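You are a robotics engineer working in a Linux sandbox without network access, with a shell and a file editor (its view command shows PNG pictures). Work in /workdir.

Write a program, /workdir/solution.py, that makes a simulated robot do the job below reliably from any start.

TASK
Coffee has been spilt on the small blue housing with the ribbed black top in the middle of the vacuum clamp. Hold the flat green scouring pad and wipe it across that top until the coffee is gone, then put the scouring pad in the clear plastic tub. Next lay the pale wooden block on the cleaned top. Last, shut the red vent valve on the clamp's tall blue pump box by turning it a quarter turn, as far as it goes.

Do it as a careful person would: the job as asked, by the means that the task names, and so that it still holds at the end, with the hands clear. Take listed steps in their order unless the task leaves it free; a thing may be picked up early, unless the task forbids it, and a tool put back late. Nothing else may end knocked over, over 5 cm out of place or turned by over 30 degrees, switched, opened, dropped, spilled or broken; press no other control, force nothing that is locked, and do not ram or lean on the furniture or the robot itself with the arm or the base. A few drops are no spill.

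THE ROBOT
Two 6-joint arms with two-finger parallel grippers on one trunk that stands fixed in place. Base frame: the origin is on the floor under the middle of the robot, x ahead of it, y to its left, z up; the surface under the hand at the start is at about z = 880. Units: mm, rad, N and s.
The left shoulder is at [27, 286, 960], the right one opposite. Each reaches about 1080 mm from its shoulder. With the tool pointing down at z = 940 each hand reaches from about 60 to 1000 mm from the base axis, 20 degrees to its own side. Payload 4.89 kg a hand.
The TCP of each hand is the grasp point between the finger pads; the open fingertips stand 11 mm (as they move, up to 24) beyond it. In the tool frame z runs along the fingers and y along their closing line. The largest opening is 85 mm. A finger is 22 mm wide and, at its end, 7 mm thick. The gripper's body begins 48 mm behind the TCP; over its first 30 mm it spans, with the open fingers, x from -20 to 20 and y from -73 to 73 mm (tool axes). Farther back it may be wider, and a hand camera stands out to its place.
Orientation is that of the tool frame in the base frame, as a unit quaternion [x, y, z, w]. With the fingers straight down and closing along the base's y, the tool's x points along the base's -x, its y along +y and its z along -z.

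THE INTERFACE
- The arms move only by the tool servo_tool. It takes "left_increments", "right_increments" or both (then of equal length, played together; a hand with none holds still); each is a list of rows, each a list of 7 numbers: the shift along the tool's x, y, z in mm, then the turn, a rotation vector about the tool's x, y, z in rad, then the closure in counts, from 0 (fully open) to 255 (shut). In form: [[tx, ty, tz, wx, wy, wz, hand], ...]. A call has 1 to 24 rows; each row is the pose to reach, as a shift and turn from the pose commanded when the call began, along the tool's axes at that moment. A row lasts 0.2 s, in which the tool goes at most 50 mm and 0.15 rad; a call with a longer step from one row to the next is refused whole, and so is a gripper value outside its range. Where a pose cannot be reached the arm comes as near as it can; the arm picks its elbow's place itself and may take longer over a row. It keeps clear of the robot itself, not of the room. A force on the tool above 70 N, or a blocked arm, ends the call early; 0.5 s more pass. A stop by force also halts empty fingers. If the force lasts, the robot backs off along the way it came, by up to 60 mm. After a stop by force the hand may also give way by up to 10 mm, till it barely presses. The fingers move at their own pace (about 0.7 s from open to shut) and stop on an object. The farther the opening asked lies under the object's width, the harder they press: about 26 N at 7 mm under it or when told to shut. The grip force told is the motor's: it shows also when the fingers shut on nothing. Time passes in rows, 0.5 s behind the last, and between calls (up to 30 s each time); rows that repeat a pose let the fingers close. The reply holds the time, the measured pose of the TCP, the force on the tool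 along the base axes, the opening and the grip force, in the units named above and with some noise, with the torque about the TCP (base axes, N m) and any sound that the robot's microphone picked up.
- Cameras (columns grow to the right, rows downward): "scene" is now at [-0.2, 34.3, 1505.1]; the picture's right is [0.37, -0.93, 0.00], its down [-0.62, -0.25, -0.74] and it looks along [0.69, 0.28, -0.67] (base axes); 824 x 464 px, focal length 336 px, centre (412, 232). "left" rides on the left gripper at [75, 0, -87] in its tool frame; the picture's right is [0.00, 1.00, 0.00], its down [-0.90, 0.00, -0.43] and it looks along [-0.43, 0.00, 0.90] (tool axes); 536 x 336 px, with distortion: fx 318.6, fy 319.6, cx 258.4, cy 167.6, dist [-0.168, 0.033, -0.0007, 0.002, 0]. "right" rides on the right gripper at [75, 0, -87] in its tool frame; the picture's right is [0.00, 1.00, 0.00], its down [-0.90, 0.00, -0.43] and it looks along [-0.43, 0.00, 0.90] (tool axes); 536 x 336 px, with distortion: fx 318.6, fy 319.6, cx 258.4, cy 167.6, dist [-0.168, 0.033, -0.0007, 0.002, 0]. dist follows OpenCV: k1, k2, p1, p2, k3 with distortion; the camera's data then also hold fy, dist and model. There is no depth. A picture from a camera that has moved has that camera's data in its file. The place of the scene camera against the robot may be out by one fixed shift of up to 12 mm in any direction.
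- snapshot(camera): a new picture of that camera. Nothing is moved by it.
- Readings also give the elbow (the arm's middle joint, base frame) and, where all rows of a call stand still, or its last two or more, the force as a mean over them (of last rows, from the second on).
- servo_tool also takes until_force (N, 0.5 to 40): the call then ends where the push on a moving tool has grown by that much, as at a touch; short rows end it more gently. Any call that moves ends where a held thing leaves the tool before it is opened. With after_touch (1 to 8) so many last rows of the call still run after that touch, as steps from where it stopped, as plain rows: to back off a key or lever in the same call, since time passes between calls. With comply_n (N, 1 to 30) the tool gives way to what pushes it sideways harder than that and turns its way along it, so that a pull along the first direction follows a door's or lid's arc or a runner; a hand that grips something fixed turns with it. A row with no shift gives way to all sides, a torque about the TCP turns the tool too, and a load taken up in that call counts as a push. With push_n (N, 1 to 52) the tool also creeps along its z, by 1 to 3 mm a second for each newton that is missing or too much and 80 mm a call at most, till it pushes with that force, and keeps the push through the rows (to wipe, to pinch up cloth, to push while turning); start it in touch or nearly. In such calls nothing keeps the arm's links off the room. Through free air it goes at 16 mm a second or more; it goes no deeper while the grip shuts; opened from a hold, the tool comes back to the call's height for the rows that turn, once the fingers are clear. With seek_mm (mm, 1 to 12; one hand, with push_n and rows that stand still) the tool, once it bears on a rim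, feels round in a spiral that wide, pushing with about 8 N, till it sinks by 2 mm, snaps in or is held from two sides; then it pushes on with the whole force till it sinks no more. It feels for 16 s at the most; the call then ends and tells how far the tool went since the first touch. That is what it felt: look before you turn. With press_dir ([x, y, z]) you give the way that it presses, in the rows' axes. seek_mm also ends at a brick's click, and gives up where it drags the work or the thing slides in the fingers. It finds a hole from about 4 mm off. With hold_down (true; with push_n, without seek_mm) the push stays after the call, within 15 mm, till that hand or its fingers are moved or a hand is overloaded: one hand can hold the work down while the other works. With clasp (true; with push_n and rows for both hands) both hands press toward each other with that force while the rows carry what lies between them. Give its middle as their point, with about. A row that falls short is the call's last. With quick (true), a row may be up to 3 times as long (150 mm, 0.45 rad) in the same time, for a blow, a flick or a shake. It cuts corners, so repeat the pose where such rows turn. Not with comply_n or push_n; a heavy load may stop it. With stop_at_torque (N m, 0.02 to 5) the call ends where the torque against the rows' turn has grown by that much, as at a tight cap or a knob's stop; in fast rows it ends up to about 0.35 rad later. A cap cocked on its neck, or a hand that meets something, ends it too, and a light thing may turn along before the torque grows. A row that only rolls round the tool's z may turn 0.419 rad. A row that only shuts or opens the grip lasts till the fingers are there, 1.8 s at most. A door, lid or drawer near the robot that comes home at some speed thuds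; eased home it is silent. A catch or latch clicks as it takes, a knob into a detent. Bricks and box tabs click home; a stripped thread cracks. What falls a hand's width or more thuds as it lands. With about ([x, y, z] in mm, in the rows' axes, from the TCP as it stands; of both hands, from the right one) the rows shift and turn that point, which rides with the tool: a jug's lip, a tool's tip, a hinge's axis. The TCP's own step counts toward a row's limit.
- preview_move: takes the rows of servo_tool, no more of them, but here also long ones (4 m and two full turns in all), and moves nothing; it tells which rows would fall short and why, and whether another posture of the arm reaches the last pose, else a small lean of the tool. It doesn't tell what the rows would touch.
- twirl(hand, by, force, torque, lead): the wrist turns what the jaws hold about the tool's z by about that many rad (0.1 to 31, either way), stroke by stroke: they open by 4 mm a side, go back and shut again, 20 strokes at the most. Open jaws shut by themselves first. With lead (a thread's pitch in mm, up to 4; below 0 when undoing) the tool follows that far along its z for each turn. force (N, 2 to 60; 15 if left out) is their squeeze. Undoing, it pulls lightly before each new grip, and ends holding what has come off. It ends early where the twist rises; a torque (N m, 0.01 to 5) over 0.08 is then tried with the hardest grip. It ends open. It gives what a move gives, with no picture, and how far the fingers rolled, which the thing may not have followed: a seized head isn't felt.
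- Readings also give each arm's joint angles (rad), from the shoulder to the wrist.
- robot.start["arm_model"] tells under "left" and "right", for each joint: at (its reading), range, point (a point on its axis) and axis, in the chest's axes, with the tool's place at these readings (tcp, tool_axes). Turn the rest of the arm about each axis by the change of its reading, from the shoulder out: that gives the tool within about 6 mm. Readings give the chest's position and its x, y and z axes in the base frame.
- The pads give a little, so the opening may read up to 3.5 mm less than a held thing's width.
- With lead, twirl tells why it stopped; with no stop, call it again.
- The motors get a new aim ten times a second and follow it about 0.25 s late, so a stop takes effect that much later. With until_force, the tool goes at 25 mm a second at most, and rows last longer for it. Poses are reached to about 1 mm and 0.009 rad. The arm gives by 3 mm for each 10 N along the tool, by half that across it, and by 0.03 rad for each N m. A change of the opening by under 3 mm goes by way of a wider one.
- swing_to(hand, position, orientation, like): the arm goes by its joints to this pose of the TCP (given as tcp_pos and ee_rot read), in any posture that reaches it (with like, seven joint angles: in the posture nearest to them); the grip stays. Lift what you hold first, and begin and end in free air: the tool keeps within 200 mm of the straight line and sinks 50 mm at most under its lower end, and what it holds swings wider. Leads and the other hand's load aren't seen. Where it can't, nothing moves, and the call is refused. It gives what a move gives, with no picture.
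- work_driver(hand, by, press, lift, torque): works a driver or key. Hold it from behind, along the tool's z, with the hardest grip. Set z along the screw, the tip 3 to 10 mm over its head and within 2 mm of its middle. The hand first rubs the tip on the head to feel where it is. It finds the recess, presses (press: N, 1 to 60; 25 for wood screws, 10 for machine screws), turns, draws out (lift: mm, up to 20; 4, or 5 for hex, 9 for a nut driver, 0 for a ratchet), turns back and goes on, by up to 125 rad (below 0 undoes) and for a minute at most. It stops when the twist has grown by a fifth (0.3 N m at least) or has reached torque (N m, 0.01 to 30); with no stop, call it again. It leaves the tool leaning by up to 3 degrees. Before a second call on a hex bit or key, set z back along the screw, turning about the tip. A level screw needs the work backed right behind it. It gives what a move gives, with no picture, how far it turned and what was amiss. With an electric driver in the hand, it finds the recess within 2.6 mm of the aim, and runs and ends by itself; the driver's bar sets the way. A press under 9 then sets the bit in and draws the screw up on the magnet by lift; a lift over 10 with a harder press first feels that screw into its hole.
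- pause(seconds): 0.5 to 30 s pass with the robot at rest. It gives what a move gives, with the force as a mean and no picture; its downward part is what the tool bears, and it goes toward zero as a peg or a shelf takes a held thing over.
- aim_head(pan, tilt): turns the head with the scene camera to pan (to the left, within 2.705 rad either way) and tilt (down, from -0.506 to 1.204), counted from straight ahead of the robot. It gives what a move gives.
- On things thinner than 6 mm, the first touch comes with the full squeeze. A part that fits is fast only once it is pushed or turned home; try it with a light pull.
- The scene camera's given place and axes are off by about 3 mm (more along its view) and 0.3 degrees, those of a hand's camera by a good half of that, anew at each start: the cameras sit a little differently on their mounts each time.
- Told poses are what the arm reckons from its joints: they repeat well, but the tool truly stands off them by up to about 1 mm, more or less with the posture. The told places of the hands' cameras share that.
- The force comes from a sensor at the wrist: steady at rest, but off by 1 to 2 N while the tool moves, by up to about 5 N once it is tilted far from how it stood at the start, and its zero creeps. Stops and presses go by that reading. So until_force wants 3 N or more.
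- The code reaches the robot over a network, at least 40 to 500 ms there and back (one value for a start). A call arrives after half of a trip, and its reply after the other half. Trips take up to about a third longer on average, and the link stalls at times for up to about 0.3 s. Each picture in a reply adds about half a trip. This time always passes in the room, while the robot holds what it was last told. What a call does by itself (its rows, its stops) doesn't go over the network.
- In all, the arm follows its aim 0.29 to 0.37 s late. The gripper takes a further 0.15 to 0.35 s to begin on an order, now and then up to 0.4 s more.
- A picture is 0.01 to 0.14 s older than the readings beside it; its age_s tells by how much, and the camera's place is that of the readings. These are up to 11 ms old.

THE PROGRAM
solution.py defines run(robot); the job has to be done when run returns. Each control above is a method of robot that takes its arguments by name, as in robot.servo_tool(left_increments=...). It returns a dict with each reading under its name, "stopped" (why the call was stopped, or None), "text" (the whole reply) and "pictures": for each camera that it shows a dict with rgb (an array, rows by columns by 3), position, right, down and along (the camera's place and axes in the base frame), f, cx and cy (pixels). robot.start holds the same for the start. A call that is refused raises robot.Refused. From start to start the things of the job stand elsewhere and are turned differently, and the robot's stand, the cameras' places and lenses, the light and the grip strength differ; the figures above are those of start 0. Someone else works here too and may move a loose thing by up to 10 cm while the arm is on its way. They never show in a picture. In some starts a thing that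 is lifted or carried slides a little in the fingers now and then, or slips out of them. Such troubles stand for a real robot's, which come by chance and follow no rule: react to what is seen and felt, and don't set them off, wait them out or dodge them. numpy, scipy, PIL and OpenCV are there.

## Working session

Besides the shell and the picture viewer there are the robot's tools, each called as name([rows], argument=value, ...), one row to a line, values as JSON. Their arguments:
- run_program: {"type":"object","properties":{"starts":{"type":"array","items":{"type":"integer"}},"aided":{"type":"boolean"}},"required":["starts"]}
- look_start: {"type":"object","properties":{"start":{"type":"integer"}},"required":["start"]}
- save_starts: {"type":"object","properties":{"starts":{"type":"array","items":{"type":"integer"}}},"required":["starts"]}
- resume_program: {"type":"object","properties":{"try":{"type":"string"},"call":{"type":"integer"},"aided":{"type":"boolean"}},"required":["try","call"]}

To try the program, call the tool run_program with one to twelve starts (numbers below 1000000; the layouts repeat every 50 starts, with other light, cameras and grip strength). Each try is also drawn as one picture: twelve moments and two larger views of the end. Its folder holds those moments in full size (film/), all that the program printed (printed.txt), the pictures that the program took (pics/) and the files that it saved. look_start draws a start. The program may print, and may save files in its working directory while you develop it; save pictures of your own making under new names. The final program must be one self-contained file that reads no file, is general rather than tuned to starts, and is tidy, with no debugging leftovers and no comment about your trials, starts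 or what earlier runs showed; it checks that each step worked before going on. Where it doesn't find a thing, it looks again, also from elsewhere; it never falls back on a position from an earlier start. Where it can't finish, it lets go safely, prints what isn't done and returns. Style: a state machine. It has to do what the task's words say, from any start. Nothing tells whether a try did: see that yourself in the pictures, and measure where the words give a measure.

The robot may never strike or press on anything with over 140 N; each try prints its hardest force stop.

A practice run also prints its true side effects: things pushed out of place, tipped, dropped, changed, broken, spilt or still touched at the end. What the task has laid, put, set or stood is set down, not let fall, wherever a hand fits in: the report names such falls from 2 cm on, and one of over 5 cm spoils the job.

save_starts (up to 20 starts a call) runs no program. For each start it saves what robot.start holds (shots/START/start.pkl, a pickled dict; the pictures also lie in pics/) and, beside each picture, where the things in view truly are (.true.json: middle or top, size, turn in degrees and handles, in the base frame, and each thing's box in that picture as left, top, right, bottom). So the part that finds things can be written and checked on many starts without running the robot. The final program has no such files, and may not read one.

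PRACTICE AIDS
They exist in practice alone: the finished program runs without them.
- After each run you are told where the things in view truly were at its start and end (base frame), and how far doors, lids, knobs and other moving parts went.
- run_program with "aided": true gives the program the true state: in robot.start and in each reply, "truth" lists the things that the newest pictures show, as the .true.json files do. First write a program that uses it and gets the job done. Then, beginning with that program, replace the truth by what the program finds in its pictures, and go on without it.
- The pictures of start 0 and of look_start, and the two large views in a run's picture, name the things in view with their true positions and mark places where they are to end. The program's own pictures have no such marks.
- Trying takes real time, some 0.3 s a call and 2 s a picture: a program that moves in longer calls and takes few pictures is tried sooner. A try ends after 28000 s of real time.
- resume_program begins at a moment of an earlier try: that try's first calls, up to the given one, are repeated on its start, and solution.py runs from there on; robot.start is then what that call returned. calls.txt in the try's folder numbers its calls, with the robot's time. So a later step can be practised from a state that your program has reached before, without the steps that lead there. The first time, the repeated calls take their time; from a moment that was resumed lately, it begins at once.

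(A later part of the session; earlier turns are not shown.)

```bash
cd /workdir && ls && wc -l src/*.py && cat build.sh && cat src/a_head.py src/b_vision.py
```

```text
__pycache__
build.sh
dev.py
ds.py
e1.py
e10.py
e11.py
e12.py
e13.py
e14.py
e2.py
e20.py
e21.py
e3.py
e4.py
e5.py
e6.py
e7.py
e8.py
e9.py
ed.py
final.py
kin.py
layouts.py
lg.sh
lib0.py
mont.py
pics
runs
shots
solution.py
src
src_v1
src_v2
src_v3
ss.sh
st.py
st2.py
start0
summ.py
t1.py
t2.py
t3.py
t4.py
t5.py
t6.py
t7.py
t8.py
t9.py
tp.out
tp.py
tv.py
  130 src/a_head.py
  296 src/b_vision.py
  277 src/c_arm.py
  204 src/d_plan.py
  591 src/e_job.py
 1498 total
#!/bin/sh
cd /workdir; cat src/a_head.py src/b_vision.py src/c_arm.py src/d_plan.py src/e_job.py > final.py
if [ "$1" = final ]; then cp final.py solution.py; else cat final.py dev.py $2 > solution.py; fi
python3 -m py_compile solution.py && wc -l final.py
"""Wipe the vacuum clamp's top, put the pad in the tub, lay the block on the top, shut the vent valve.

The pad is too wide and too flat to be taken from above, so the left hand slides it until it
overhangs the bench's front edge and takes it there. Lengths are in mm, in the base frame.
"""
from collections import Counter
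from contextlib import suppress
from dataclasses import dataclass, replace
from itertools import product
from typing import Callable

import cv2
import numpy as np
from scipy import ndimage, optimize
from scipy.spatial.transform import Rotation

BENCH_Z = 880.0
PLATE_Z = BENCH_Z + 10      # the top of the clamp's base plate
UP = np.array([0.0, 0.0, 1.0])


# ---------------------------------------------------------------- geometry

def unit(v):
    return v / np.linalg.norm(v)


def level(azimuth):
    return np.array([np.cos(azimuth), np.sin(azimuth), 0.0])


def azimuth_of(v):
    return float(np.arctan2(v[1], v[0]))


def wrap(angle, period=2 * np.pi):
    return (angle + period / 2) % period - period / 2


def turn(axis, angle):
    return Rotation.from_rotvec(axis * angle).as_matrix()


def at_height(point, z):
    return np.array([point[0], point[1], z], float)


def is_among(point, places, within):
    return any(np.linalg.norm(point - place) < within for place in places)


@dataclass
class Pose:
    """A frame: its origin, and its axes as columns."""
    p: np.ndarray
    R: np.ndarray

    def __matmul__(self, other):
        return Pose(self.at(other.p), self.R @ other.R)

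    def at(self, local):
        return np.asarray(local, float) @ self.R.T + self.p

    def local(self, points):
        return (np.asarray(points, float) - self.p) @ self.R

    def inverse(self):
        return Pose(-self.p @ self.R, self.R.T)

    def shifted(self, by):
        return Pose(self.p + by, self.R)

    def spun(self, angle):
        return Pose(self.p, self.R @ turn(UP, angle))

    @property
    def yaw(self):
        return azimuth_of(self.R[:, 0])


def flat(point, yaw=0.0):
    return Pose(np.asarray(point, float), turn(UP, yaw))


def lattice(xs, ys):
    """Points of the plane z = 0, indexed [x, y]."""
    x, y = np.meshgrid(xs, ys, indexing='ij')
    return np.stack([x, y, np.zeros_like(x)], -1).astype(float)


def box_corners(half, height):
    """The corners of a box, from the middle of its top."""
    return [[sx * half[0], sy * half[1], z] for sx in (-1, 1) for sy in (-1, 1) for z in (0, -height)]


@dataclass
class Box:
    """Something that stands upright: the middle of its top, and its half sizes."""
    pose: Pose
    half: tuple

    @property
    def top(self):
        return self.pose.p[2]

    def beside(self, points):
        """How far the points are outside its outline, seen from above."""
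        return (np.abs(self.pose.local(points)[..., :2]) - self.half).max(-1)

    def gap(self, centres, yaw, half):
        """Its distance from rectangles at these centres; below 0 where they overlap."""
        own, other = self.pose.R[:2, :2], turn(UP, yaw)[:2, :2]
        axes = np.hstack([own, other])
        reach = np.abs(axes.T @ own) @ self.half + np.abs(axes.T @ other) @ half
        return (np.abs((centres - self.pose.p)[..., :2] @ axes) - reach).max(-1)


def clearance(centres, yaw, half, boxes):
    return np.min([box.gap(centres, yaw, half) for box in boxes], 0)


def room(points, boxes):
    """The distance of each point from the nearest box; below 0 inside one."""
    return np.min([np.maximum(box.beside(points), points[..., 2] - box.top) for box in boxes], 0)


def ground(points, boxes, margin=0.0):
    """The height of what stands under each point, or within the margin of it."""
    return np.max([np.where(box.beside(points) < margin, box.top, BENCH_Z) for box in boxes], 0)


# ---------------------------------------------------------------- vision

class View:
    """A picture with its camera. `opening` tells where a hand's own fingers hide it."""

    def __init__(self, picture, opening=None):
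        self.rgb = np.array(picture['rgb'], np.float32)
        self.origin = np.asarray(picture['position'], float)
        self.axes = np.array([picture['right'], picture['down'], picture['along']], float)
        self.focal = np.array([picture['f'], picture.get('fy', picture['f'])], float)
        self.centre = np.array([picture['cx'], picture['cy']], float)
        self.dist = np.asarray(picture.get('dist', np.zeros(5)), float)
        if opening is not None:
            rows, cols = np.indices(self.rgb.shape[:2])
            aside, below = np.abs(cols - self.centre[0]), rows - 188 - 0.2 * opening
            fingers = (below > 0) & (aside > 1.25 * opening - 8) & (aside < 1.25 * opening + 34 + 1.3 * below)
            held_pad = (opening < PAD.height) & (aside < 16)
            self.rgb[fingers | held_pad] = np.nan

    def colours(self, points):
        """The colour seen at each point of a 2-D array of points; NaN where it is out of sight."""
        x, y, depth = np.moveaxis((points - self.origin) @ self.axes.T, -1, 0)
        x, y = x / np.maximum(depth, 1.0), y / np.maximum(depth, 1.0)
        k1, k2, p1, p2, k3 = self.dist
        r2 = x * x + y * y
        radial = 1 + r2 * (k1 + r2 * (k2 + r2 * k3))
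        u = (x * radial + 2 * p1 * x * y + p2 * (r2 + 2 * x * x)) * self.focal[0] + self.centre[0]
        v = (y * radial + 2 * p2 * x * y + p1 * (r2 + 2 * y * y)) * self.focal[1] + self.centre[1]
        height, width = self.rgb.shape[:2]
        seen = (depth > 1) & (u >= 0) & (u <= width - 1) & (v >= 0) & (v <= height - 1)
        u, v = (np.where(seen, a, 0).astype(np.float32) for a in (u, v))
        colours = cv2.remap(self.rgb, u, v, cv2.INTER_LINEAR)
        colours[~seen] = np.nan
        return colours

    def pixel_size(self, point):
        return float((point - self.origin) @ self.axes[2] / self.focal[0])


def excess(rgb, channel):
    """How far one channel stands out over both others, as a share of the brightness."""
    return (rgb[..., channel] - np.delete(rgb, channel, -1).max(-1)) / (rgb.sum(-1) + 30)


def redness(rgb):
    return excess(rgb, 0) - np.abs(rgb[..., 1] - rgb[..., 2]) / (rgb.sum(-1) + 30)


def greenness(rgb):
    return excess(rgb, 1)


def blueness(rgb):
    return excess(rgb, 2)


def brightness(rgb):
    return np.log(rgb.mean(-1) + 20)


def warmth(rgb):
    return np.log((rgb[..., 0] + 10) / (rgb[..., 2] + 10))


def looks_green(inside, around):
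    return np.mean(greenness(inside) > 0.08) > 0.75


def looks_white(inside, around):
    bare = inside[greenness(inside) < 0.03]     # the pad may lie in it
    return (len(bare) > 0.04 * len(inside)
            and np.percentile(warmth(bare), 60) < np.percentile(warmth(around), 70) - 0.12
            and np.median(blueness(bare)) < 0.05
            and np.median(brightness(bare)) > np.median(brightness(around)) - 0.15)


def looks_wooden(inside, around):
    dark, light = np.percentile(brightness(inside), [4, 96])
    return (light - dark < 0.45 and np.median(greenness(inside)) < 0.06
            and np.median(warmth(inside)) > max(0.05, np.median(warmth(around)) - 0.18))


def looks_dark(inside, around):
    return np.percentile(inside[:, 2], 25) < 0.8 * np.median(around[:, 2])


@dataclass(frozen=True)
class Shape:
    """A box-like thing. Its pose is the middle of its top face, with x along its length."""
    name: str
    half: tuple         # half length and half width of the top
    height: float
    corner: float       # length at each corner that is no straight edge
    cue: Callable       # a measure of colour that falls by 1 or more across the outline
    plausible: Callable
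    foot: tuple = None  # half sizes at the bottom, where the sides look like the top
    stands_on: float = BENCH_Z

    @property
    def top(self):
        return self.stands_on + self.height


PAD = Shape('pad', (75, 50), 9, 6, lambda c: np.clip(greenness(c), 0.02, 0.2) / 0.1, looks_green, (75, 50))
TUB = Shape('tub', (81, 60.7), 50, 22, lambda c: (brightness(c) - 2 * warmth(c)) / 0.3, looks_white, (68, 50))
BLOCK = Shape('block', (76, 30), 36, 4, lambda c: brightness(c) / 0.08, looks_wooden)
BLOCK_ON_EDGE = replace(BLOCK, half=(76, 18), height=60)
POD = Shape('ribbed top', (69, 69), 10, 6, lambda c: -np.log(c[..., 2] + 20) / 0.3, looks_dark, (69, 69), BENCH_Z + 75)

SIDES = [(0, 1), (1, 1), (0, -1), (1, -1)]      # (axis, sign) of each side's outward normal


def rough_places(view, shape, plane, span, count=10, cell=3.0):
    """Poses in the plane, within `span` of its origin, where the cue falls across all four sides."""
    rim = int(np.hypot(*shape.half) / cell) + 2
    nx, ny = (int(s / cell) for s in span)
    grid = lattice(np.arange(-nx - rim, nx + rim + 1) * cell, np.arange(-ny - rim, ny + rim + 1) * cell)
    cue = cv2.GaussianBlur(shape.cue(view.colours(plane.at(grid))), (5, 5), 1.0)
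    slope = np.nan_to_num(np.stack(np.gradient(cue), -1)) * 3
    yaws = np.radians(np.arange(0, 180, 5))
    scores = []
    for yaw in yaws:
        axes = turn(UP, yaw)[:2, :2].T.astype(np.float32)
        rise = [np.tanh(slope @ axis) for axis in axes]
        sides = []
        for axis, sign in SIDES:
            length = shape.half[1 - axis] - shape.corner
            spots = [axes[axis] * sign * shape.half[axis] + axes[1 - axis] * s for s in np.linspace(-length, length, 8)]
            cells = np.rint(np.array(spots) / cell).astype(int) + rim
            sides.append(sum(rise[axis][i:i + 2 * nx + 1, j:j + 2 * ny + 1] for i, j in cells) * (-sign / 8))
        scores.append(sum(sides) / 4 + 0.5 * np.min(sides, 0))
    best, which = np.max(scores, 0), np.argmax(scores, 0)
    places = []
    while len(places) < count and best.max() > 0.25:
        i, j = np.unravel_index(best.argmax(), best.shape)
        places.append(plane @ flat([(i - nx) * cell, (j - ny) * cell, 0], yaws[which[i, j]]))
        best[max(i - 3, 0):i + 4, max(j - 3, 0):j + 4] = 0
    return places


def outline_offsets(view, shape, pose, width, pieces=10):
    """For pieces of the outline: their response to (dx, dy, dyaw), and the offset and strength of the edge there."""
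    eye, pixel = pose.local(view.origin), view.pixel_size(pose.p)
    step = pixel / 3
    across = np.arange(-width - 2 * pixel, width + 2 * pixel, step)
    responses, offsets, strengths = [], [], []
    for axis, sign in SIDES:
        normal, tangent = np.eye(3)[axis] * sign, np.eye(3)[1 - axis]
        half, depth = shape.half, 0.0
        if shape.foot and (eye @ normal - half[axis]) * shape.height > (half[axis] - shape.foot[axis]) * eye[2]:
            half, depth = shape.foot, shape.height
        along = np.linspace(-1, 1, pieces * 6) * (half[1 - axis] - shape.corner)
        spots = normal * half[axis] + tangent * along[:, None] - UP * depth
        cue = shape.cue(view.colours(pose.at(spots[:, None] + normal * across[:, None])))
        fall = -ndimage.gaussian_filter1d(cue.reshape(pieces, 6, -1).mean(1), 2.5, order=1, mode='nearest') * 10
        strengths.append(fall.max(1))
        offsets.append(across[np.nan_to_num(fall).argmax(1)])
        lever = np.cross(spots.reshape(pieces, 6, 3).mean(1), normal)[:, 2]
        responses.append(np.column_stack([np.tile(normal[:2], (pieces, 1)), lever]))
    return np.concatenate(responses), np.concatenate(offsets), np.concatenate(strengths)


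def fit_outline(view, shape, pose):
    """Settles a rough pose onto the picture's edges. Returns it with the share of the outline that fits."""
    pixel = view.pixel_size(pose.p)
    for width in (8.0, 5.0, 3.0):
        responses, offsets, strengths = outline_offsets(view, shape, pose, width)
        trust = np.clip(np.nan_to_num(strengths), 0, 1)
        model = np.column_stack([responses, np.ones(len(offsets))])
        change = np.zeros(4)
        for spread in (4.0, 2.0, 1.0, 1.0):
            weighted = model.T * trust / (1 + ((offsets - model @ change) / (spread * max(pixel, 1))) ** 2)
            change = np.linalg.solve(weighted @ model + np.diag([0.05, 0.05, 100, 1]), weighted @ offsets)
        pose = pose @ flat([change[0], change[1], 0], change[2])
    fitting = (np.abs(offsets - model @ change) < 0.5 + 0.7 * pixel) * np.clip(2 * trust, 0, 1)
    if abs(change[3]) > 0.045 * np.mean(shape.half) + 1.2 * pixel:
        return pose, 0.0
    return pose, fitting.sum() / max(np.isfinite(strengths).sum(), 0.8 * len(fitting))


def oversize(view, shape, pose):
    """The share by which the shape looks larger than it is."""
    offsets = outline_offsets(view, shape, pose, 6.0)[1].reshape(len(SIDES), -1)
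    return float(np.median(offsets / [[shape.half[axis]] for axis, _ in SIDES]))


def right_colours(view, shape, pose):
    grid = lattice(np.arange(-shape.half[0] - 30, shape.half[0] + 31, 4), np.arange(-shape.half[1] - 30, shape.half[1] + 31, 4))
    colours = view.colours(pose.at(grid))
    beyond = (np.abs(grid[..., :2]) - shape.half).max(-1)
    seen = np.isfinite(colours[..., 0])
    inside, around = colours[seen & (beyond < -6)], colours[seen & (beyond > 10)]
    return len(inside) > 0.6 * np.sum(beyond < -6) and len(around) > 50 and shape.plausible(inside, around)


def locate(view, shape, plane, span=(130, 130), least=0.65, accept=lambda pose: True):
    """The pose of the shape whose top lies in the plane, or None."""
    fits = [fit_outline(view, shape, place) for place in rough_places(view, shape, plane, span)]
    for pose, share in sorted(fits, key=lambda fit: -fit[1]):
        if share >= least and right_colours(view, shape, pose) and accept(pose):
            return pose
    return None


def still_at(view, shape, pose):
    """Whether the part of the outline that is in view runs where it did."""
    now, share = fit_outline(view, shape, pose)
    return share > 0.53 and np.linalg.norm(now.p - pose.p) < 9


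def amid_blue_parts(view, pod):
    """Whether the blue control strip and pump box show where they belong before and behind this top."""
    tint = warmth(view.colours(pod.p + np.array([[[-165, 25, -55], [270, 35, 85]]])))
    return abs(wrap(pod.yaw, np.pi / 2)) < 0.25 and np.any(tint < -0.12) and not np.any(tint > 0)


def bench_edge(view, nearest, farthest):
    """The x between these two where the wooden top ends toward the robot, or None."""
    xs = np.arange(nearest, farthest, 0.5)
    colours = view.colours(lattice(xs, view.origin[1] + np.arange(-200, 200, 4)) + UP * BENCH_Z)
    rise = ndimage.gaussian_filter1d(np.maximum(colours[..., 0] - colours[..., 2], 0), 2.5, axis=0, order=1, mode='nearest')
    seen = np.isfinite(rise).sum(1)
    strength = np.nansum(np.clip(rise, -6, 6), 1) / np.maximum(seen, 25)
    best = int(strength.argmax())
    return float(xs[best]) if strength[best] > 0.8 and 0 < best < len(xs) - 1 else None


def pad_lies_at(view, pad):
    """Whether the picture is green inside this outline of the pad and nowhere around it."""
    grid = lattice(np.arange(-111, 112, 3), np.arange(-87, 88, 3))
    green = greenness(view.colours(pad.at(grid)))
    beyond = (np.abs(grid[..., :2]) - PAD.half).max(-1)
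    inside, around = green[beyond < -4], green[beyond > 12]
    return np.sum(inside < 0.06) + np.sum(around > 0.1) <= 0.06 * np.isfinite(inside).sum()


def green_patch(view, middle, span, step):
    """The points of the largest green patch in the level plane round `middle`; None if it is too small for the pad."""
    grid = lattice(*(np.arange(-reach, reach, step) for reach in span)) + middle
    green = greenness(view.colours(grid))
    parts, count = ndimage.label(ndimage.binary_opening(green > 0.1, np.ones((3, 3))))
    if not count:
        return None
    patch = grid[parts == 1 + np.bincount(parts.ravel())[1:].argmax()]
    return patch if len(patch) * step ** 2 > 1500 else None


def loose_pad(view, patch):
    """The pad's pose however it lies or leans, from the outline of its patch; None if that isn't all of it."""
    ways = np.array([level(azimuth) for azimuth in np.radians(np.arange(0, 360, 5))]).T
    extent = (patch @ ways).max(0)
    corners = [corner for cut in ((0.3, 5), (5, 0.3)) for corner in box_corners(np.subtract(PAD.half, cut), PAD.height)]
    long_axis = np.linalg.eigh(np.cov(patch.T))[1][:, -1]

    def pose_of(values):
        return Pose(values[:3], turn(UP, azimuth_of(long_axis)) @ turn(values[3:], 1))

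    def misfit(values):
        rays = pose_of(values).at(corners) - view.origin
        shadows = view.origin + rays * (patch[0, 2] - view.origin[2]) / rays[:, 2:]
        return (shadows @ ways).max(0) - extent

    fits = [optimize.least_squares(misfit, [*patch.mean(0), *tilt], x_scale=[50, 50, 50, 1, 1, 1], max_nfev=40)
            for tilt in product((-0.5, 0.5), (-0.5, 0.5), (0.01, 1.4))]
    best = min(fits, key=lambda fit: fit.cost)
    pose = pose_of(best.x)
    if pose.R[2, 2] < 0:
        pose = pose @ Pose(-PAD.height * UP, np.diag([1.0, -1.0, -1.0]))
    return pose if best.fun.std() < 1.2 and pose.at(corners)[:, 2].min() > BENCH_Z - 15 else None


def coffee_area(view, pod):
    """The brown area on the ribbed top, in square mm."""
    grid = lattice(np.arange(-62, 63), np.arange(-62, 63))
    tint = warmth(cv2.GaussianBlur(view.colours(pod.at(grid)), (5, 5), 1.2))
    return int(ndimage.binary_opening(tint > np.nanpercentile(tint, 20) + 0.25, np.ones((3, 3))).sum())


def locate_valve(view, guess):
    """The red knob seen from above: its axis, with x along its bar. None if it isn't there."""
    steps = np.arange(-50, 50.1, 0.5)
    grid = lattice(steps, steps) + guess
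    colours = np.nan_to_num(view.colours(grid))
    parts, count = ndimage.label(ndimage.binary_closing(redness(colours) > 0.11, np.ones((9, 9))))
    if not count:
        return None
    knob = ndimage.binary_fill_holes(parts == 1 + np.bincount(parts.ravel())[1:].argmax())
    depth = ndimage.distance_transform_edt(knob) * 0.5
    if not 10 < depth.max() < 20:
        return None
    centre = grid[depth > depth.max() - 1].mean(0)
    face = np.linalg.norm(grid - centre, axis=-1) < depth.max() - 3.5
    dx, dy = np.gradient(cv2.GaussianBlur(colours.mean(-1), (0, 0), 1.5))
    return flat(centre, np.angle(np.sum((dy - 1j * dx)[face] ** 2)) / 2)
```

```bash
cd /workdir && cat src/c_arm.py src/d_plan.py
```

```text
# ---------------------------------------------------------------- arms

WRIST_BEHIND_TCP = 242.0
WRIST_LINK = 100.0
WRIST_OFFSET = 130.0        # of the wrist from the plane of the arm
WRIST_ROOM = 78.0           # what the wrist's housings need around its middle
MAX_STRETCH = 808.0         # from the shoulder to the forearm's end
MAX_ROLL = 2.93
MAST = np.array([-78.0, 0.0, 0.0])
CAMERA = np.array([75.0, 0.0, -87.0])
CAMERA_LEAN = np.radians(18)
LOOK_HEIGHT = 240.0
# The clamp's parts, from the middle of the ribbed top: x, y, height of the top, half sizes.
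CLAMP_PARTS = {'plate': (66, 0, -75, (274, 130)), 'housing': (0, 0, 0, (70, 70)), 'strip': (-165, 0, -40, (36, 112)),
               'hose': (147, 0, -50, (78, 6)), 'pump box': (262, 0, 107, (54, 92)),
               'front bolt': (-110, 119, -69, (7, 7)), 'rear bolt': (198, 119, -69, (7, 7))}
FIXTURES = {'wall': (775, 0, 1500, (300, 2000)), 'shelves': (595, 1125, 1500, (300, 600))}


class Setback(Exception):
    """A step didn't go as planned."""


class Dropped(Setback):
    """What the hand held has left it."""


def fingertip(opening):
    """How far the fingertips stand beyond the TCP."""
    return float(np.interp(opening, [0, 20, 40, 52, 60, 70, 80, 85], [24, 23.8, 22.5, 20.8, 19, 16.5, 13, 11]))


def finger_spread(opening, height):
    """Half the hand's width along the closing line, this far behind the fingertips."""
    return max(opening / 2 + np.interp(height, [0, 30, 45], [7, 14, 32]), np.interp(height, [10, 80], [0, 64]))


def hand_points(opening):
    """Points on the fingers, the palm, the camera and the wrist, in the tool's axes."""
    tip = fingertip(opening)
    rings = [(0, np.interp(h, [35, 60], [11, 20]), finger_spread(opening, h), tip - h) for h in (0, 15, 30, 45, 60, 80)]
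    rings += [(0, 11, opening / 2, tip), (0, 11, opening / 2, tip - 20), (0, 20, 20, -48), (80, 20, 28, -62), (0, 55, 55, -200)]
    return np.array([[middle + sx * x, sy * y, z] for middle, x, y, z in rings for sx in (-1, 0, 1) for sy in (-1, 1)])


SHUT_HAND, OPEN_HAND = hand_points(0), hand_points(85)


def fingers_down(yaw, lean=0.0):
    """The tool's axes with the camera on the side opposite to `yaw`, the fingers leaning toward the camera."""
    return turn(UP, yaw) @ np.diag([-1.0, 1.0, -1.0]) @ turn(np.eye(3)[1], lean)


def rotation_near(R, previous):
    """The rotation vector of R, carried on past half a turn where `previous` leads that way."""
    short = Rotation.from_matrix(R).as_rotvec()
    long = short * (1 - 2 * np.pi / max(np.linalg.norm(short), 1e-9))
    return min(short, long, key=lambda rotation: np.linalg.norm(rotation - previous))


def subdivide(start, poses, step, turn_step):
    rows = []
    for goal in poses:
        rotation = Rotation.from_matrix(start.R.T @ goal.R).as_rotvec()
        count = int(max(np.linalg.norm(goal.p - start.p) / step, np.linalg.norm(rotation) / turn_step)) + 1
        rows += [Pose(start.p + (goal.p - start.p) * k / count, start.R @ turn(rotation, k / count))
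                 for k in range(1, count + 1)]
        start = goal
    return rows


class Cell:
    """The link to the robot, its newest readings, and where the clamp stands."""

    def __init__(self, robot):
        self.robot = robot
        self.readings = dict(robot.start)
        self.pod = None
        self.clamp = []     # a Box for each part
        self.fixtures = []

    def call(self, control, **arguments):
        try:
            reply = getattr(self.robot, control)(**arguments)
        except self.robot.Refused as refusal:
            raise Setback(f'{control} was refused: {refusal}') from refusal
        self.readings.update(reply)
        return reply

    def place_clamp(self, pod):
        self.pod = pod
        self.clamp, self.fixtures = ([Box(pod @ flat([x, y, z]), half) for x, y, z, half in parts.values()]
                                     for parts in (CLAMP_PARTS, FIXTURES))

    def wrist_slack(self, wrist):
        return room(wrist, self.fixtures) - WRIST_ROOM if self.fixtures else np.inf

    def lift_for_travel(self, points):
        floor = np.maximum(ground(points, self.clamp, 25), TUB.top - 15) + 45 if self.clamp else BENCH_Z + 250
        return max((floor - points[:, 2]).max(), 0.0)


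class Arm:
    def __init__(self, cell, name):
        self.cell, self.name = cell, name
        self.side = 1 if name == 'left' else -1
        self.base = np.add(cell.readings['chest position'], cell.readings['arm_model'][name]['point'][0])
        self.opening = 85.0
        self.load = None                    # corners of the held thing, in the tool's axes
        self.camera_error = np.zeros(3)     # in the tool's axes

    def reading(self, name):
        return np.asarray(self.cell.readings[f'{self.name}_{name}'], float)

    @property
    def pose(self):
        return Pose(self.reading('tcp_pos'), Rotation.from_quat(self.reading('ee_rot')).as_matrix())

    @property
    def points(self):
        return np.vstack([SHUT_HAND, OPEN_HAND] + ([] if self.load is None else [self.load]))

    def grips(self, least, most):
        return least <= self.reading('grip_width') <= most and self.reading('finger_force') > 3

    # Where the arm can go

    def posture(self, p, z):
        """For a TCP and finger direction: the wrist from the base, the arm plane's normal, the wrist link."""
        wrist = p - WRIST_BEHIND_TCP * z - self.base
        heading = azimuth_of(wrist) + self.side * np.arcsin(min(WRIST_OFFSET / np.hypot(*wrist[:2]), 1.0))
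        normal = level(heading + np.pi / 2)
        return wrist, normal, unit(np.cross(z, normal))

    def roll(self, pose):
        """The last joint's angle."""
        link = self.posture(pose.p, pose.R[:, 2])[2]
        return float(np.arctan2(-link @ pose.R[:, 1], -link @ pose.R[:, 0]))

    def strain(self, pose):
        """Small for a comfortable pose, infinite for one that the arm can't take."""
        wrist, normal, link = self.posture(pose.p, pose.R[:, 2])
        stretch = np.linalg.norm(np.cross(wrist - WRIST_LINK * link, normal))
        other_shoulder = self.base * [1, -0.68, 1]
        roll = abs(self.roll(pose))
        slack = np.array([MAX_STRETCH - stretch,
                          np.hypot(*wrist[:2]) - np.interp(wrist[2], [70, 180, 300], [280, 215, 195]),
                          np.hypot(*(wrist + self.base - MAST)[:2]) - 88,
                          np.hypot(*(wrist + self.base - other_shoulder)[:2]) - 190,
                          (MAX_ROLL - roll) * 100,
                          self.cell.wrist_slack(wrist + self.base)])
        boxes = self.cell.clamp + self.cell.fixtures
        if slack.min() < 0 or (boxes and room(pose.at(SHUT_HAND), boxes).min() < -15):
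            return np.inf
        return float(np.exp(-slack / 25).sum() + 0.03 * roll ** 2)

    def effort(self, pose):
        return self.strain(pose) + 0.15 * abs(self.roll(pose) - self.roll(self.pose))

    def route(self, goal):
        """Poses that swing the wrist round the base to above the goal, high enough over everything."""
        start = self.pose
        ends = []
        for pose in (start, goal):
            wrist = self.posture(pose.p, pose.R[:, 2])[0]
            ends.append([azimuth_of(wrist), np.hypot(*wrist[:2]), pose.p[2], self.roll(pose), *pose.R[:, 2]])
        poses = []
        for bearing, radius, height, roll, *z in np.linspace(*ends, 60):
            z = unit(np.array(z))
            while self.cell.wrist_slack(self.base + level(bearing) * radius) < -3:
                radius -= 3
            p = at_height(self.base + level(bearing) * radius + WRIST_BEHIND_TCP * z, height)
            x = -turn(-z, roll) @ self.posture(p, z)[2]
            poses.append(Pose(p, np.column_stack([x, np.cross(z, x), z])))
        heights = np.array([pose.p[2] + self.cell.lift_for_travel(pose.at(self.points)) for pose in poses])
        heights = np.minimum(np.maximum.accumulate(heights), np.maximum.accumulate(heights[::-1])[::-1])
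        route = []
        for pose, height in zip(poses, heights):
            pose = Pose(at_height(pose.p, height), pose.R)
            if len(route) > 1 and len(subdivide(route[-2], [pose], 34, 0.125)) == 1:
                route.pop()
            route.append(pose)
        return route

    def can_follow(self, poses):
        picks = np.unique(np.linspace(0, len(poses) - 1, 24).round().astype(int))
        rows = self.rows([poses[k] for k in picks], [self.opening] * len(picks))
        return 'fall short' not in self.cell.call('preview_move', **rows)['text']

    def choose(self, plans, costs=None):
        """Index of the easiest plan (a pose to travel to, and poses that follow it) that the arm can carry out."""
        efforts = np.array([self.effort(plan[0]) + max(map(self.strain, plan)) for plan in plans])
        efforts += 0 if costs is None else costs
        for index in np.argsort(efforts)[:12]:
            if np.isfinite(efforts[index]) and self.can_follow(self.route(plans[index][0]) + plans[index]):
                return int(index)
        raise Setback(f'the {self.name} arm finds no way there')

    # Moving

    def rows(self, poses, openings):
        here, rows, rotation = self.pose.inverse(), [], np.zeros(3)
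        for pose, opening in zip(poses, openings):
            step = here @ pose
            rotation = rotation_near(step.R, rotation)
            rows.append([*step.p, *rotation, (85 - opening) * 3])
        return {f'{self.name}_increments': np.array(rows).tolist()}

    def play(self, poses, openings, **options):
        """Runs one row a pose. Returns whether the force or torque asked for in `options` ended it."""
        for first in range(0, len(poses), 24):
            part = slice(first, first + 24)
            stopped = self.cell.call('servo_tool', **self.rows(poses[part], openings[part]), **options)['stopped']
            self.opening = openings[part][-1]
            if self.load is not None and ('left the tool' in (stopped or '') or self.reading('grip_width') < 2):
                self.load = None
                raise Dropped(f'it slipped out of the {self.name} hand')
            if stopped and 'asked' in stopped:
                return True
            if stopped:
                raise Setback(stopped)
            if 'push_n' not in options and np.linalg.norm(self.pose.p - poses[part][-1].p) > 8:
                raise Setback(f'the {self.name} arm fell short')
        return False

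    def move(self, *poses, step=34.0, turn_step=0.125, opening=None, **options):
        poses = subdivide(self.pose, poses, step, turn_step)
        return self.play(poses, [self.opening if opening is None else opening] * len(poses), **options)

    def shift(self, by, **options):
        return self.move(self.pose.shifted(by), **options)

    def travel(self, goal, opening=None):
        """Goes to the goal, or to a safe height above it."""
        self.move(*self.route(goal), opening=opening)

    def feel_to(self, goal, force=5.0, step=5.0):
        """Moves slowly; returns whether something was touched on the way."""
        return self.move(goal, step=step, until_force=force)

    def set_jaws(self, opening):
        self.play([self.pose], [opening])

    def let_go(self):
        self.load = None
        self.set_jaws(min(float(self.reading('grip_width')) + 22, 85))

    # Looking

    def picture(self):
        picture = self.cell.call('snapshot', camera=self.name)['pictures'][self.name]
        view = View(picture, float(self.reading('grip_width')))
        view.origin = view.origin - self.pose.R @ self.camera_error
        return view

    def look_down(self, point, height=LOOK_HEIGHT, yaws=np.radians(np.arange(0, 360, 30))):
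        """A picture from straight above the point."""
        turns = [fingers_down(yaw, CAMERA_LEAN) for yaw in yaws]
        plans = [[Pose(point + UP * height - R @ CAMERA, R)] for R in turns]
        self.travel(plans[self.choose(plans)][0], opening=85.0 if self.load is None else None)
        return self.picture()

    def calibrate(self, shape, first):
        """Measures what was just seen from the other side too: the difference is the error of the camera's mount."""
        before = self.pose.R
        opposite = azimuth_of(before[:, 0]) + np.radians([-50, -25, 0, 25, 50])
        view = self.look_down(first.p, yaws=opposite)
        second = locate(view, shape, first, (30, 30))
        after = self.pose.R
        if second is None or np.linalg.norm(first.p - second.p) > 16:
            raise Setback(f'two views of the {shape.name} disagree')
        across, along = np.hsplit(turn(np.eye(3)[1], -CAMERA_LEAN), [2])
        error = across @ np.linalg.lstsq((before - after) @ across, first.p - second.p, rcond=None)[0]
        self.camera_error = self.camera_error + error - along[:, 0] * oversize(view, shape, second) * (view.origin - second.p)[2]
        return second.shifted(-after @ error)


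# ---------------------------------------------------------------- planning for the pad

SCOOP_BITE = 26.0               # how far the lower finger reaches under the pad to lift it
FULL_BITE = 46.0                # how far the fingers reach over the pad to work with it
SCOOP = np.radians(35)          # the fingers' slant when they take the pad
SCOOP_OPENING = 60.0
PUSH_RADIUS = 224.0             # the least distance of a pushing hand from its arm's base
BALANCE = 14.0                  # how far the pad's middle stays behind the bench's edge
DRAG_RADIUS = 55.0              # the lever of the friction that resists the pad's turning
SKIM = 2.0                      # the height of pushing fingertips over the ground


@dataclass
class Edge:
    """The pad as seen from one of its edges: `frame` has x from that edge across the pad."""
    frame: Pose
    depth: float    # half size across
    width: float    # half size along the edge

    @property
    def is_end(self):
        return self.depth > self.width

    @property
    def lift(self):
        """How far the pad has to be hinged up here till the slanted hand lines up with it."""
        return max(SCOOP + np.arcsin(self.frame.R[2, 0]), 0.0)

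    def near_edge(self, raised, offset=0.0):
        """A point of the edge's underside, with the pad hinged up about its far edge."""
        span = 2 * self.depth
        return self.frame.at([self.depth - span * np.cos(raised), offset, span * np.sin(raised) - PAD.height])

    def hinged(self, raised):
        R = self.frame.R @ turn(np.eye(3)[1], raised)
        return Pose(self.near_edge(raised) + R @ [self.depth, 0, PAD.height], R)

    def scoop_pose(self, offset, raised, opening):
        """The slanted hand with its lower finger under the edge."""
        along, across, normal = self.hinged(self.lift).R.T
        p = self.near_edge(raised, offset) + along * (SCOOP_BITE - fingertip(opening)) + normal * opening / 2
        return Pose(p, np.column_stack([across, normal, along]))

    def scoop_entry(self, offset):
        """Poses before and under the overhanging edge."""
        under = self.scoop_pose(offset, 0.0, SCOOP_OPENING).shifted(-8 * self.frame.R[:, 2])
        return [under.shifted(-40 * self.frame.R[:, 0]), under]


def edges_of(pad):
    return [Edge(pad.spun(k * np.pi / 2), PAD.half[k % 2], PAD.half[1 - k % 2]) for k in range(4)]


def scoop_options(arm, pad, boxes, margin):
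    """(cost, edge, offset along it) for each edge that has room for a finger under it."""
    options, hand = [], hand_points(SCOOP_OPENING)
    offsets = np.array(sorted(range(-30, 31, 3), key=abs), float)
    for edge in edges_of(pad):
        if edge.lift > SCOOP + 0.15 or abs(edge.frame.R[2, 1]) > 0.3:
            continue
        swept = np.vstack([pose.at(hand) for pose in edge.scoop_entry(0)])
        free = room(swept + offsets[:, None, None] * edge.frame.R[:, 1], boxes).min(1) > margin
        if free.any():
            offset = offsets[free][0]
            options.append((max(map(arm.strain, edge.scoop_entry(offset))) + abs(offset) / 40, edge, offset))
    return sorted((option for option in options if np.isfinite(option[0])), key=lambda option: option[0])


def push_opening(edge):
    return min(2 * edge.width - 32, 78.0)


def push_poses(edge, stand_off):
    """The two ways in which both fingertips can stand beside this edge."""
    p = at_height(edge.frame.at([-edge.depth - 11 - stand_off, 0, 0]), BENCH_Z + SKIM + fingertip(push_opening(edge)))
    return [Pose(p, fingers_down(edge.frame.yaw + flip)) for flip in (0.0, np.pi)]


def finger_room(centres, edge, boxes):
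    """How far the pushing fingers, which spread upward, stay from other things with the pad at these centres."""
    fingers = centres - edge.frame.R[:, 0] * (edge.depth + 12)
    return np.min([box.gap(fingers, edge.frame.yaw, (12, finger_spread(push_opening(edge), box.top - BENCH_Z - SKIM)))
                   for box in boxes], 0)


def plan_push(arm, pad, bench, boxes, barred_yaws, barred_ys, cell=5.0, reach=110, most=4):
    """The first of a few pushes along the pad's axes that bring it to where it can be taken: (edge, length), or None.

    The cost of reaching such a place is worked backward over a grid of pad places, one push at a time.
    """
    steps = cell * np.arange(-reach, reach + 1)
    places = pad.at(lattice(steps, steps))
    inland = -bench.beside(places)

    to_go = np.full(inland.shape, np.inf)
    for index in map(tuple, np.argwhere((inland >= BALANCE) & (inland < BALANCE + 20))):
        place = places[index]
        if -100 < place[1] < arm.base[1] - 30 and all(abs(place[1] - y) > 25 for y in barred_ys):
            options = scoop_options(arm, Pose(place, pad.R), [bench] + boxes, 8.0)
            under_shoulder = max(300 - np.hypot(*(place - arm.base)[:2]), 0)
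            to_go[index] = 500 * options[0][0] - 3 * inland[index] + 5 * under_shoulder if options else np.inf

    moves, doubt = [], np.full(inland.shape, 4.0)     # a later push may begin a little off its planned place
    doubt[reach, reach] = 0
    for edge in edges_of(pad):
        fingers = finger_room(places, edge, boxes)
        space = np.minimum(clearance(places, pad.yaw, PAD.half, boxes), fingers)
        radius = np.linalg.norm((places - edge.frame.R[:, 0] * (edge.depth + 12) - arm.base)[..., :2], axis=-1)
        toll = cell * (1 + np.interp(space, [-7, -3, 3, 15], [80, 30, 4, 0], left=np.inf)
                       + np.interp(radius, [PUSH_RADIUS, PUSH_RADIUS + 20], [5, 0], left=np.inf)
                       + np.interp(inland, [BALANCE - 1, BALANCE, 40], [1000, 3, 0], left=np.inf))
        entry = np.interp(fingers - doubt, [5, 21], [700, 250], left=np.inf)
        entry[radius - doubt < PUSH_RADIUS + 5] = np.inf
        if any(abs(wrap(edge.frame.yaw - yaw)) < 0.3 for yaw in barred_yaws):
            entry[reach, reach] = np.inf
        moves.append((edge, toll, entry))

    first, least = None, np.inf
    for _, (quarters, (edge, *grids)) in product(range(most), enumerate(moves)):
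        best, toll, entry = (np.rot90(grid, -quarters) for grid in (to_go, *grids))     # the push runs along axis 0
        from_here = entry[reach, reach] + np.cumsum(toll[reach + 1:, reach]) + best[reach + 1:, reach]
        if from_here.min() < least:
            first, least = (edge, cell * (1 + from_here.argmin())), from_here.min()
        onward = np.full(len(steps), np.inf)
        for i in range(len(steps) - 2, -1, -1):
            onward = toll[i + 1] + np.minimum(onward, best[i + 1])
            best[i] = np.minimum(best[i], entry[i] + onward)
    return first


def shoved(edge, offset, steps):
    """The pad's poses as a finger pushes straight on at this place of the edge, 10 mm a step."""
    poses = [edge.frame]
    for step in range(1, steps + 1):
        pad = poses[-1]
        x, y, _ = pad.local(edge.frame.at([-edge.depth, offset, 0]) + level(edge.frame.yaw) * 10 * step)
        advance = (x + edge.depth) / (1 + (y / DRAG_RADIUS) ** 2) if abs(y) < edge.width else 0.0
        poses.append(Pose(pad.p + level(pad.yaw) * advance, turn(UP, -y * advance / DRAG_RADIUS ** 2) @ pad.R))
    return poses


def plan_nudges(pad, bench, plate, boxes, stand_off=7.0):
    """Pushes that take a pad which lies on or against something toward free bench: (cost, opening, start, shift)."""
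    nudges = []
    hooked = room(pad.at(box_corners(PAD.half, PAD.height)), boxes).min() < -8      # it would drag the tub along
    for edge, (spread, share) in product(edges_of(pad), ((True, 0), (False, 0), (False, -0.6), (False, 0.6))):
        opening = push_opening(edge) if spread else 0.0
        steps = 3 if hooked else 22 if spread else 7        # fingers apart keep the pad straight
        way, offset = level(edge.frame.yaw), share * edge.width
        shifts = np.outer(10 * np.arange(steps + 1), way)

        body = lattice(np.linspace(-1, 1, 6) * edge.depth, np.linspace(-1, 1, 6) * edge.width).reshape(-1, 3) - 5 * UP
        course = np.array([pose.at(body) for pose in shoved(edge, offset, steps)])
        jammed = (room(course, boxes) < np.minimum(room(course[0], boxes), 0) - 4).any(1)
        jammed |= bench.beside(course.mean(1)) > max(bench.beside(pad.p), -60) + 1
        burden = (np.maximum(plate.half[1] + 60 - plate.pose.local(course)[..., 1], 0) + 0.05 * course[..., 0]
                  + 2 * sum(np.maximum(45 - box.beside(course), 0) for box in boxes if box.top > PLATE_Z + 10)).mean(1)

        rim = edge.frame.at([[-edge.depth, offset, z] for z in (0, -PAD.height)])
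        behind = min(rim, key=lambda point: point @ way) - way * (11 + stand_off)
        for quarters in range(0, 4, 2 if spread else 1):
            hand = Pose(at_height(behind, fingertip(opening)), fingers_down(edge.frame.yaw + quarters * np.pi / 2))
            swept = hand.at(hand_points(opening)) + shifts[:, None]
            swept[1:] += way * stand_off
            tips = np.maximum.accumulate((ground(swept, boxes, 3) - swept[..., 2]).max(1)) + SKIM
            tips = np.maximum(tips, rim[:, 2].max() - 18)
            overlap = rim[:, 2].max() - tips
            cost = burden + 0.15 * np.arange(steps + 1) + 3 * np.maximum(5 - overlap, 0) + 2 * (not spread)
            cost[np.logical_or.accumulate(jammed | (overlap < 0))] = np.inf
            best = 3 + int(cost[3:].argmin())
            if np.isfinite(cost[best]):
                nudges.append((cost[best], opening, hand.shifted(tips[best] * UP), shifts[best] + way * stand_off))
    return nudges


def leaning_in(tub):
    """The pad is longer than the tub's floor: it lies with one end on the floor and the other on the rim."""
    R = tub.R @ turn(np.eye(3)[1], np.radians(21))
    foot = tub.at([52, 0, 4 - TUB.height])
    return Pose(foot + R @ [-PAD.half[0], 0, PAD.height], R)


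def ways_into(tub, held):
    """(cost, the held edge at rest, the slant over that, the hand's poses) for each way of putting the pad in.

    The pad goes in along its own plane, so it doesn't matter how far it stands out of the fingers.
    """
    slants, short = ((24, 36, 48), 0) if held.is_end else ((50, 62, 74), 5)
    ways = []
    for end, (rank, slant) in product((0, np.pi), enumerate(np.radians(slants))):
        for edge in edges_of(leaning_in(tub.spun(end))):
            if edge.is_end == held.is_end and edge.frame.R[2, 0] < 0.1:     # not by the end that goes to the floor
                rest = replace(edge, frame=edge.frame @ flat([-short, 0, 0]))
                goal = rest.hinged(slant) @ held.frame.inverse()
                before = goal.shifted(-50 * goal.R[:, 2])
                ways.append((1.5 * rank - goal.p[2] / 60, rest, slant, [before.shifted(65 * UP), before, goal]))
    return ways


def lies_in(pad, tub):
    x, y, z = tub.local(pad.at(-PAD.height / 2 * UP))
    return abs(x) < 45 and abs(y) < 30 and -38 < z < -4
```

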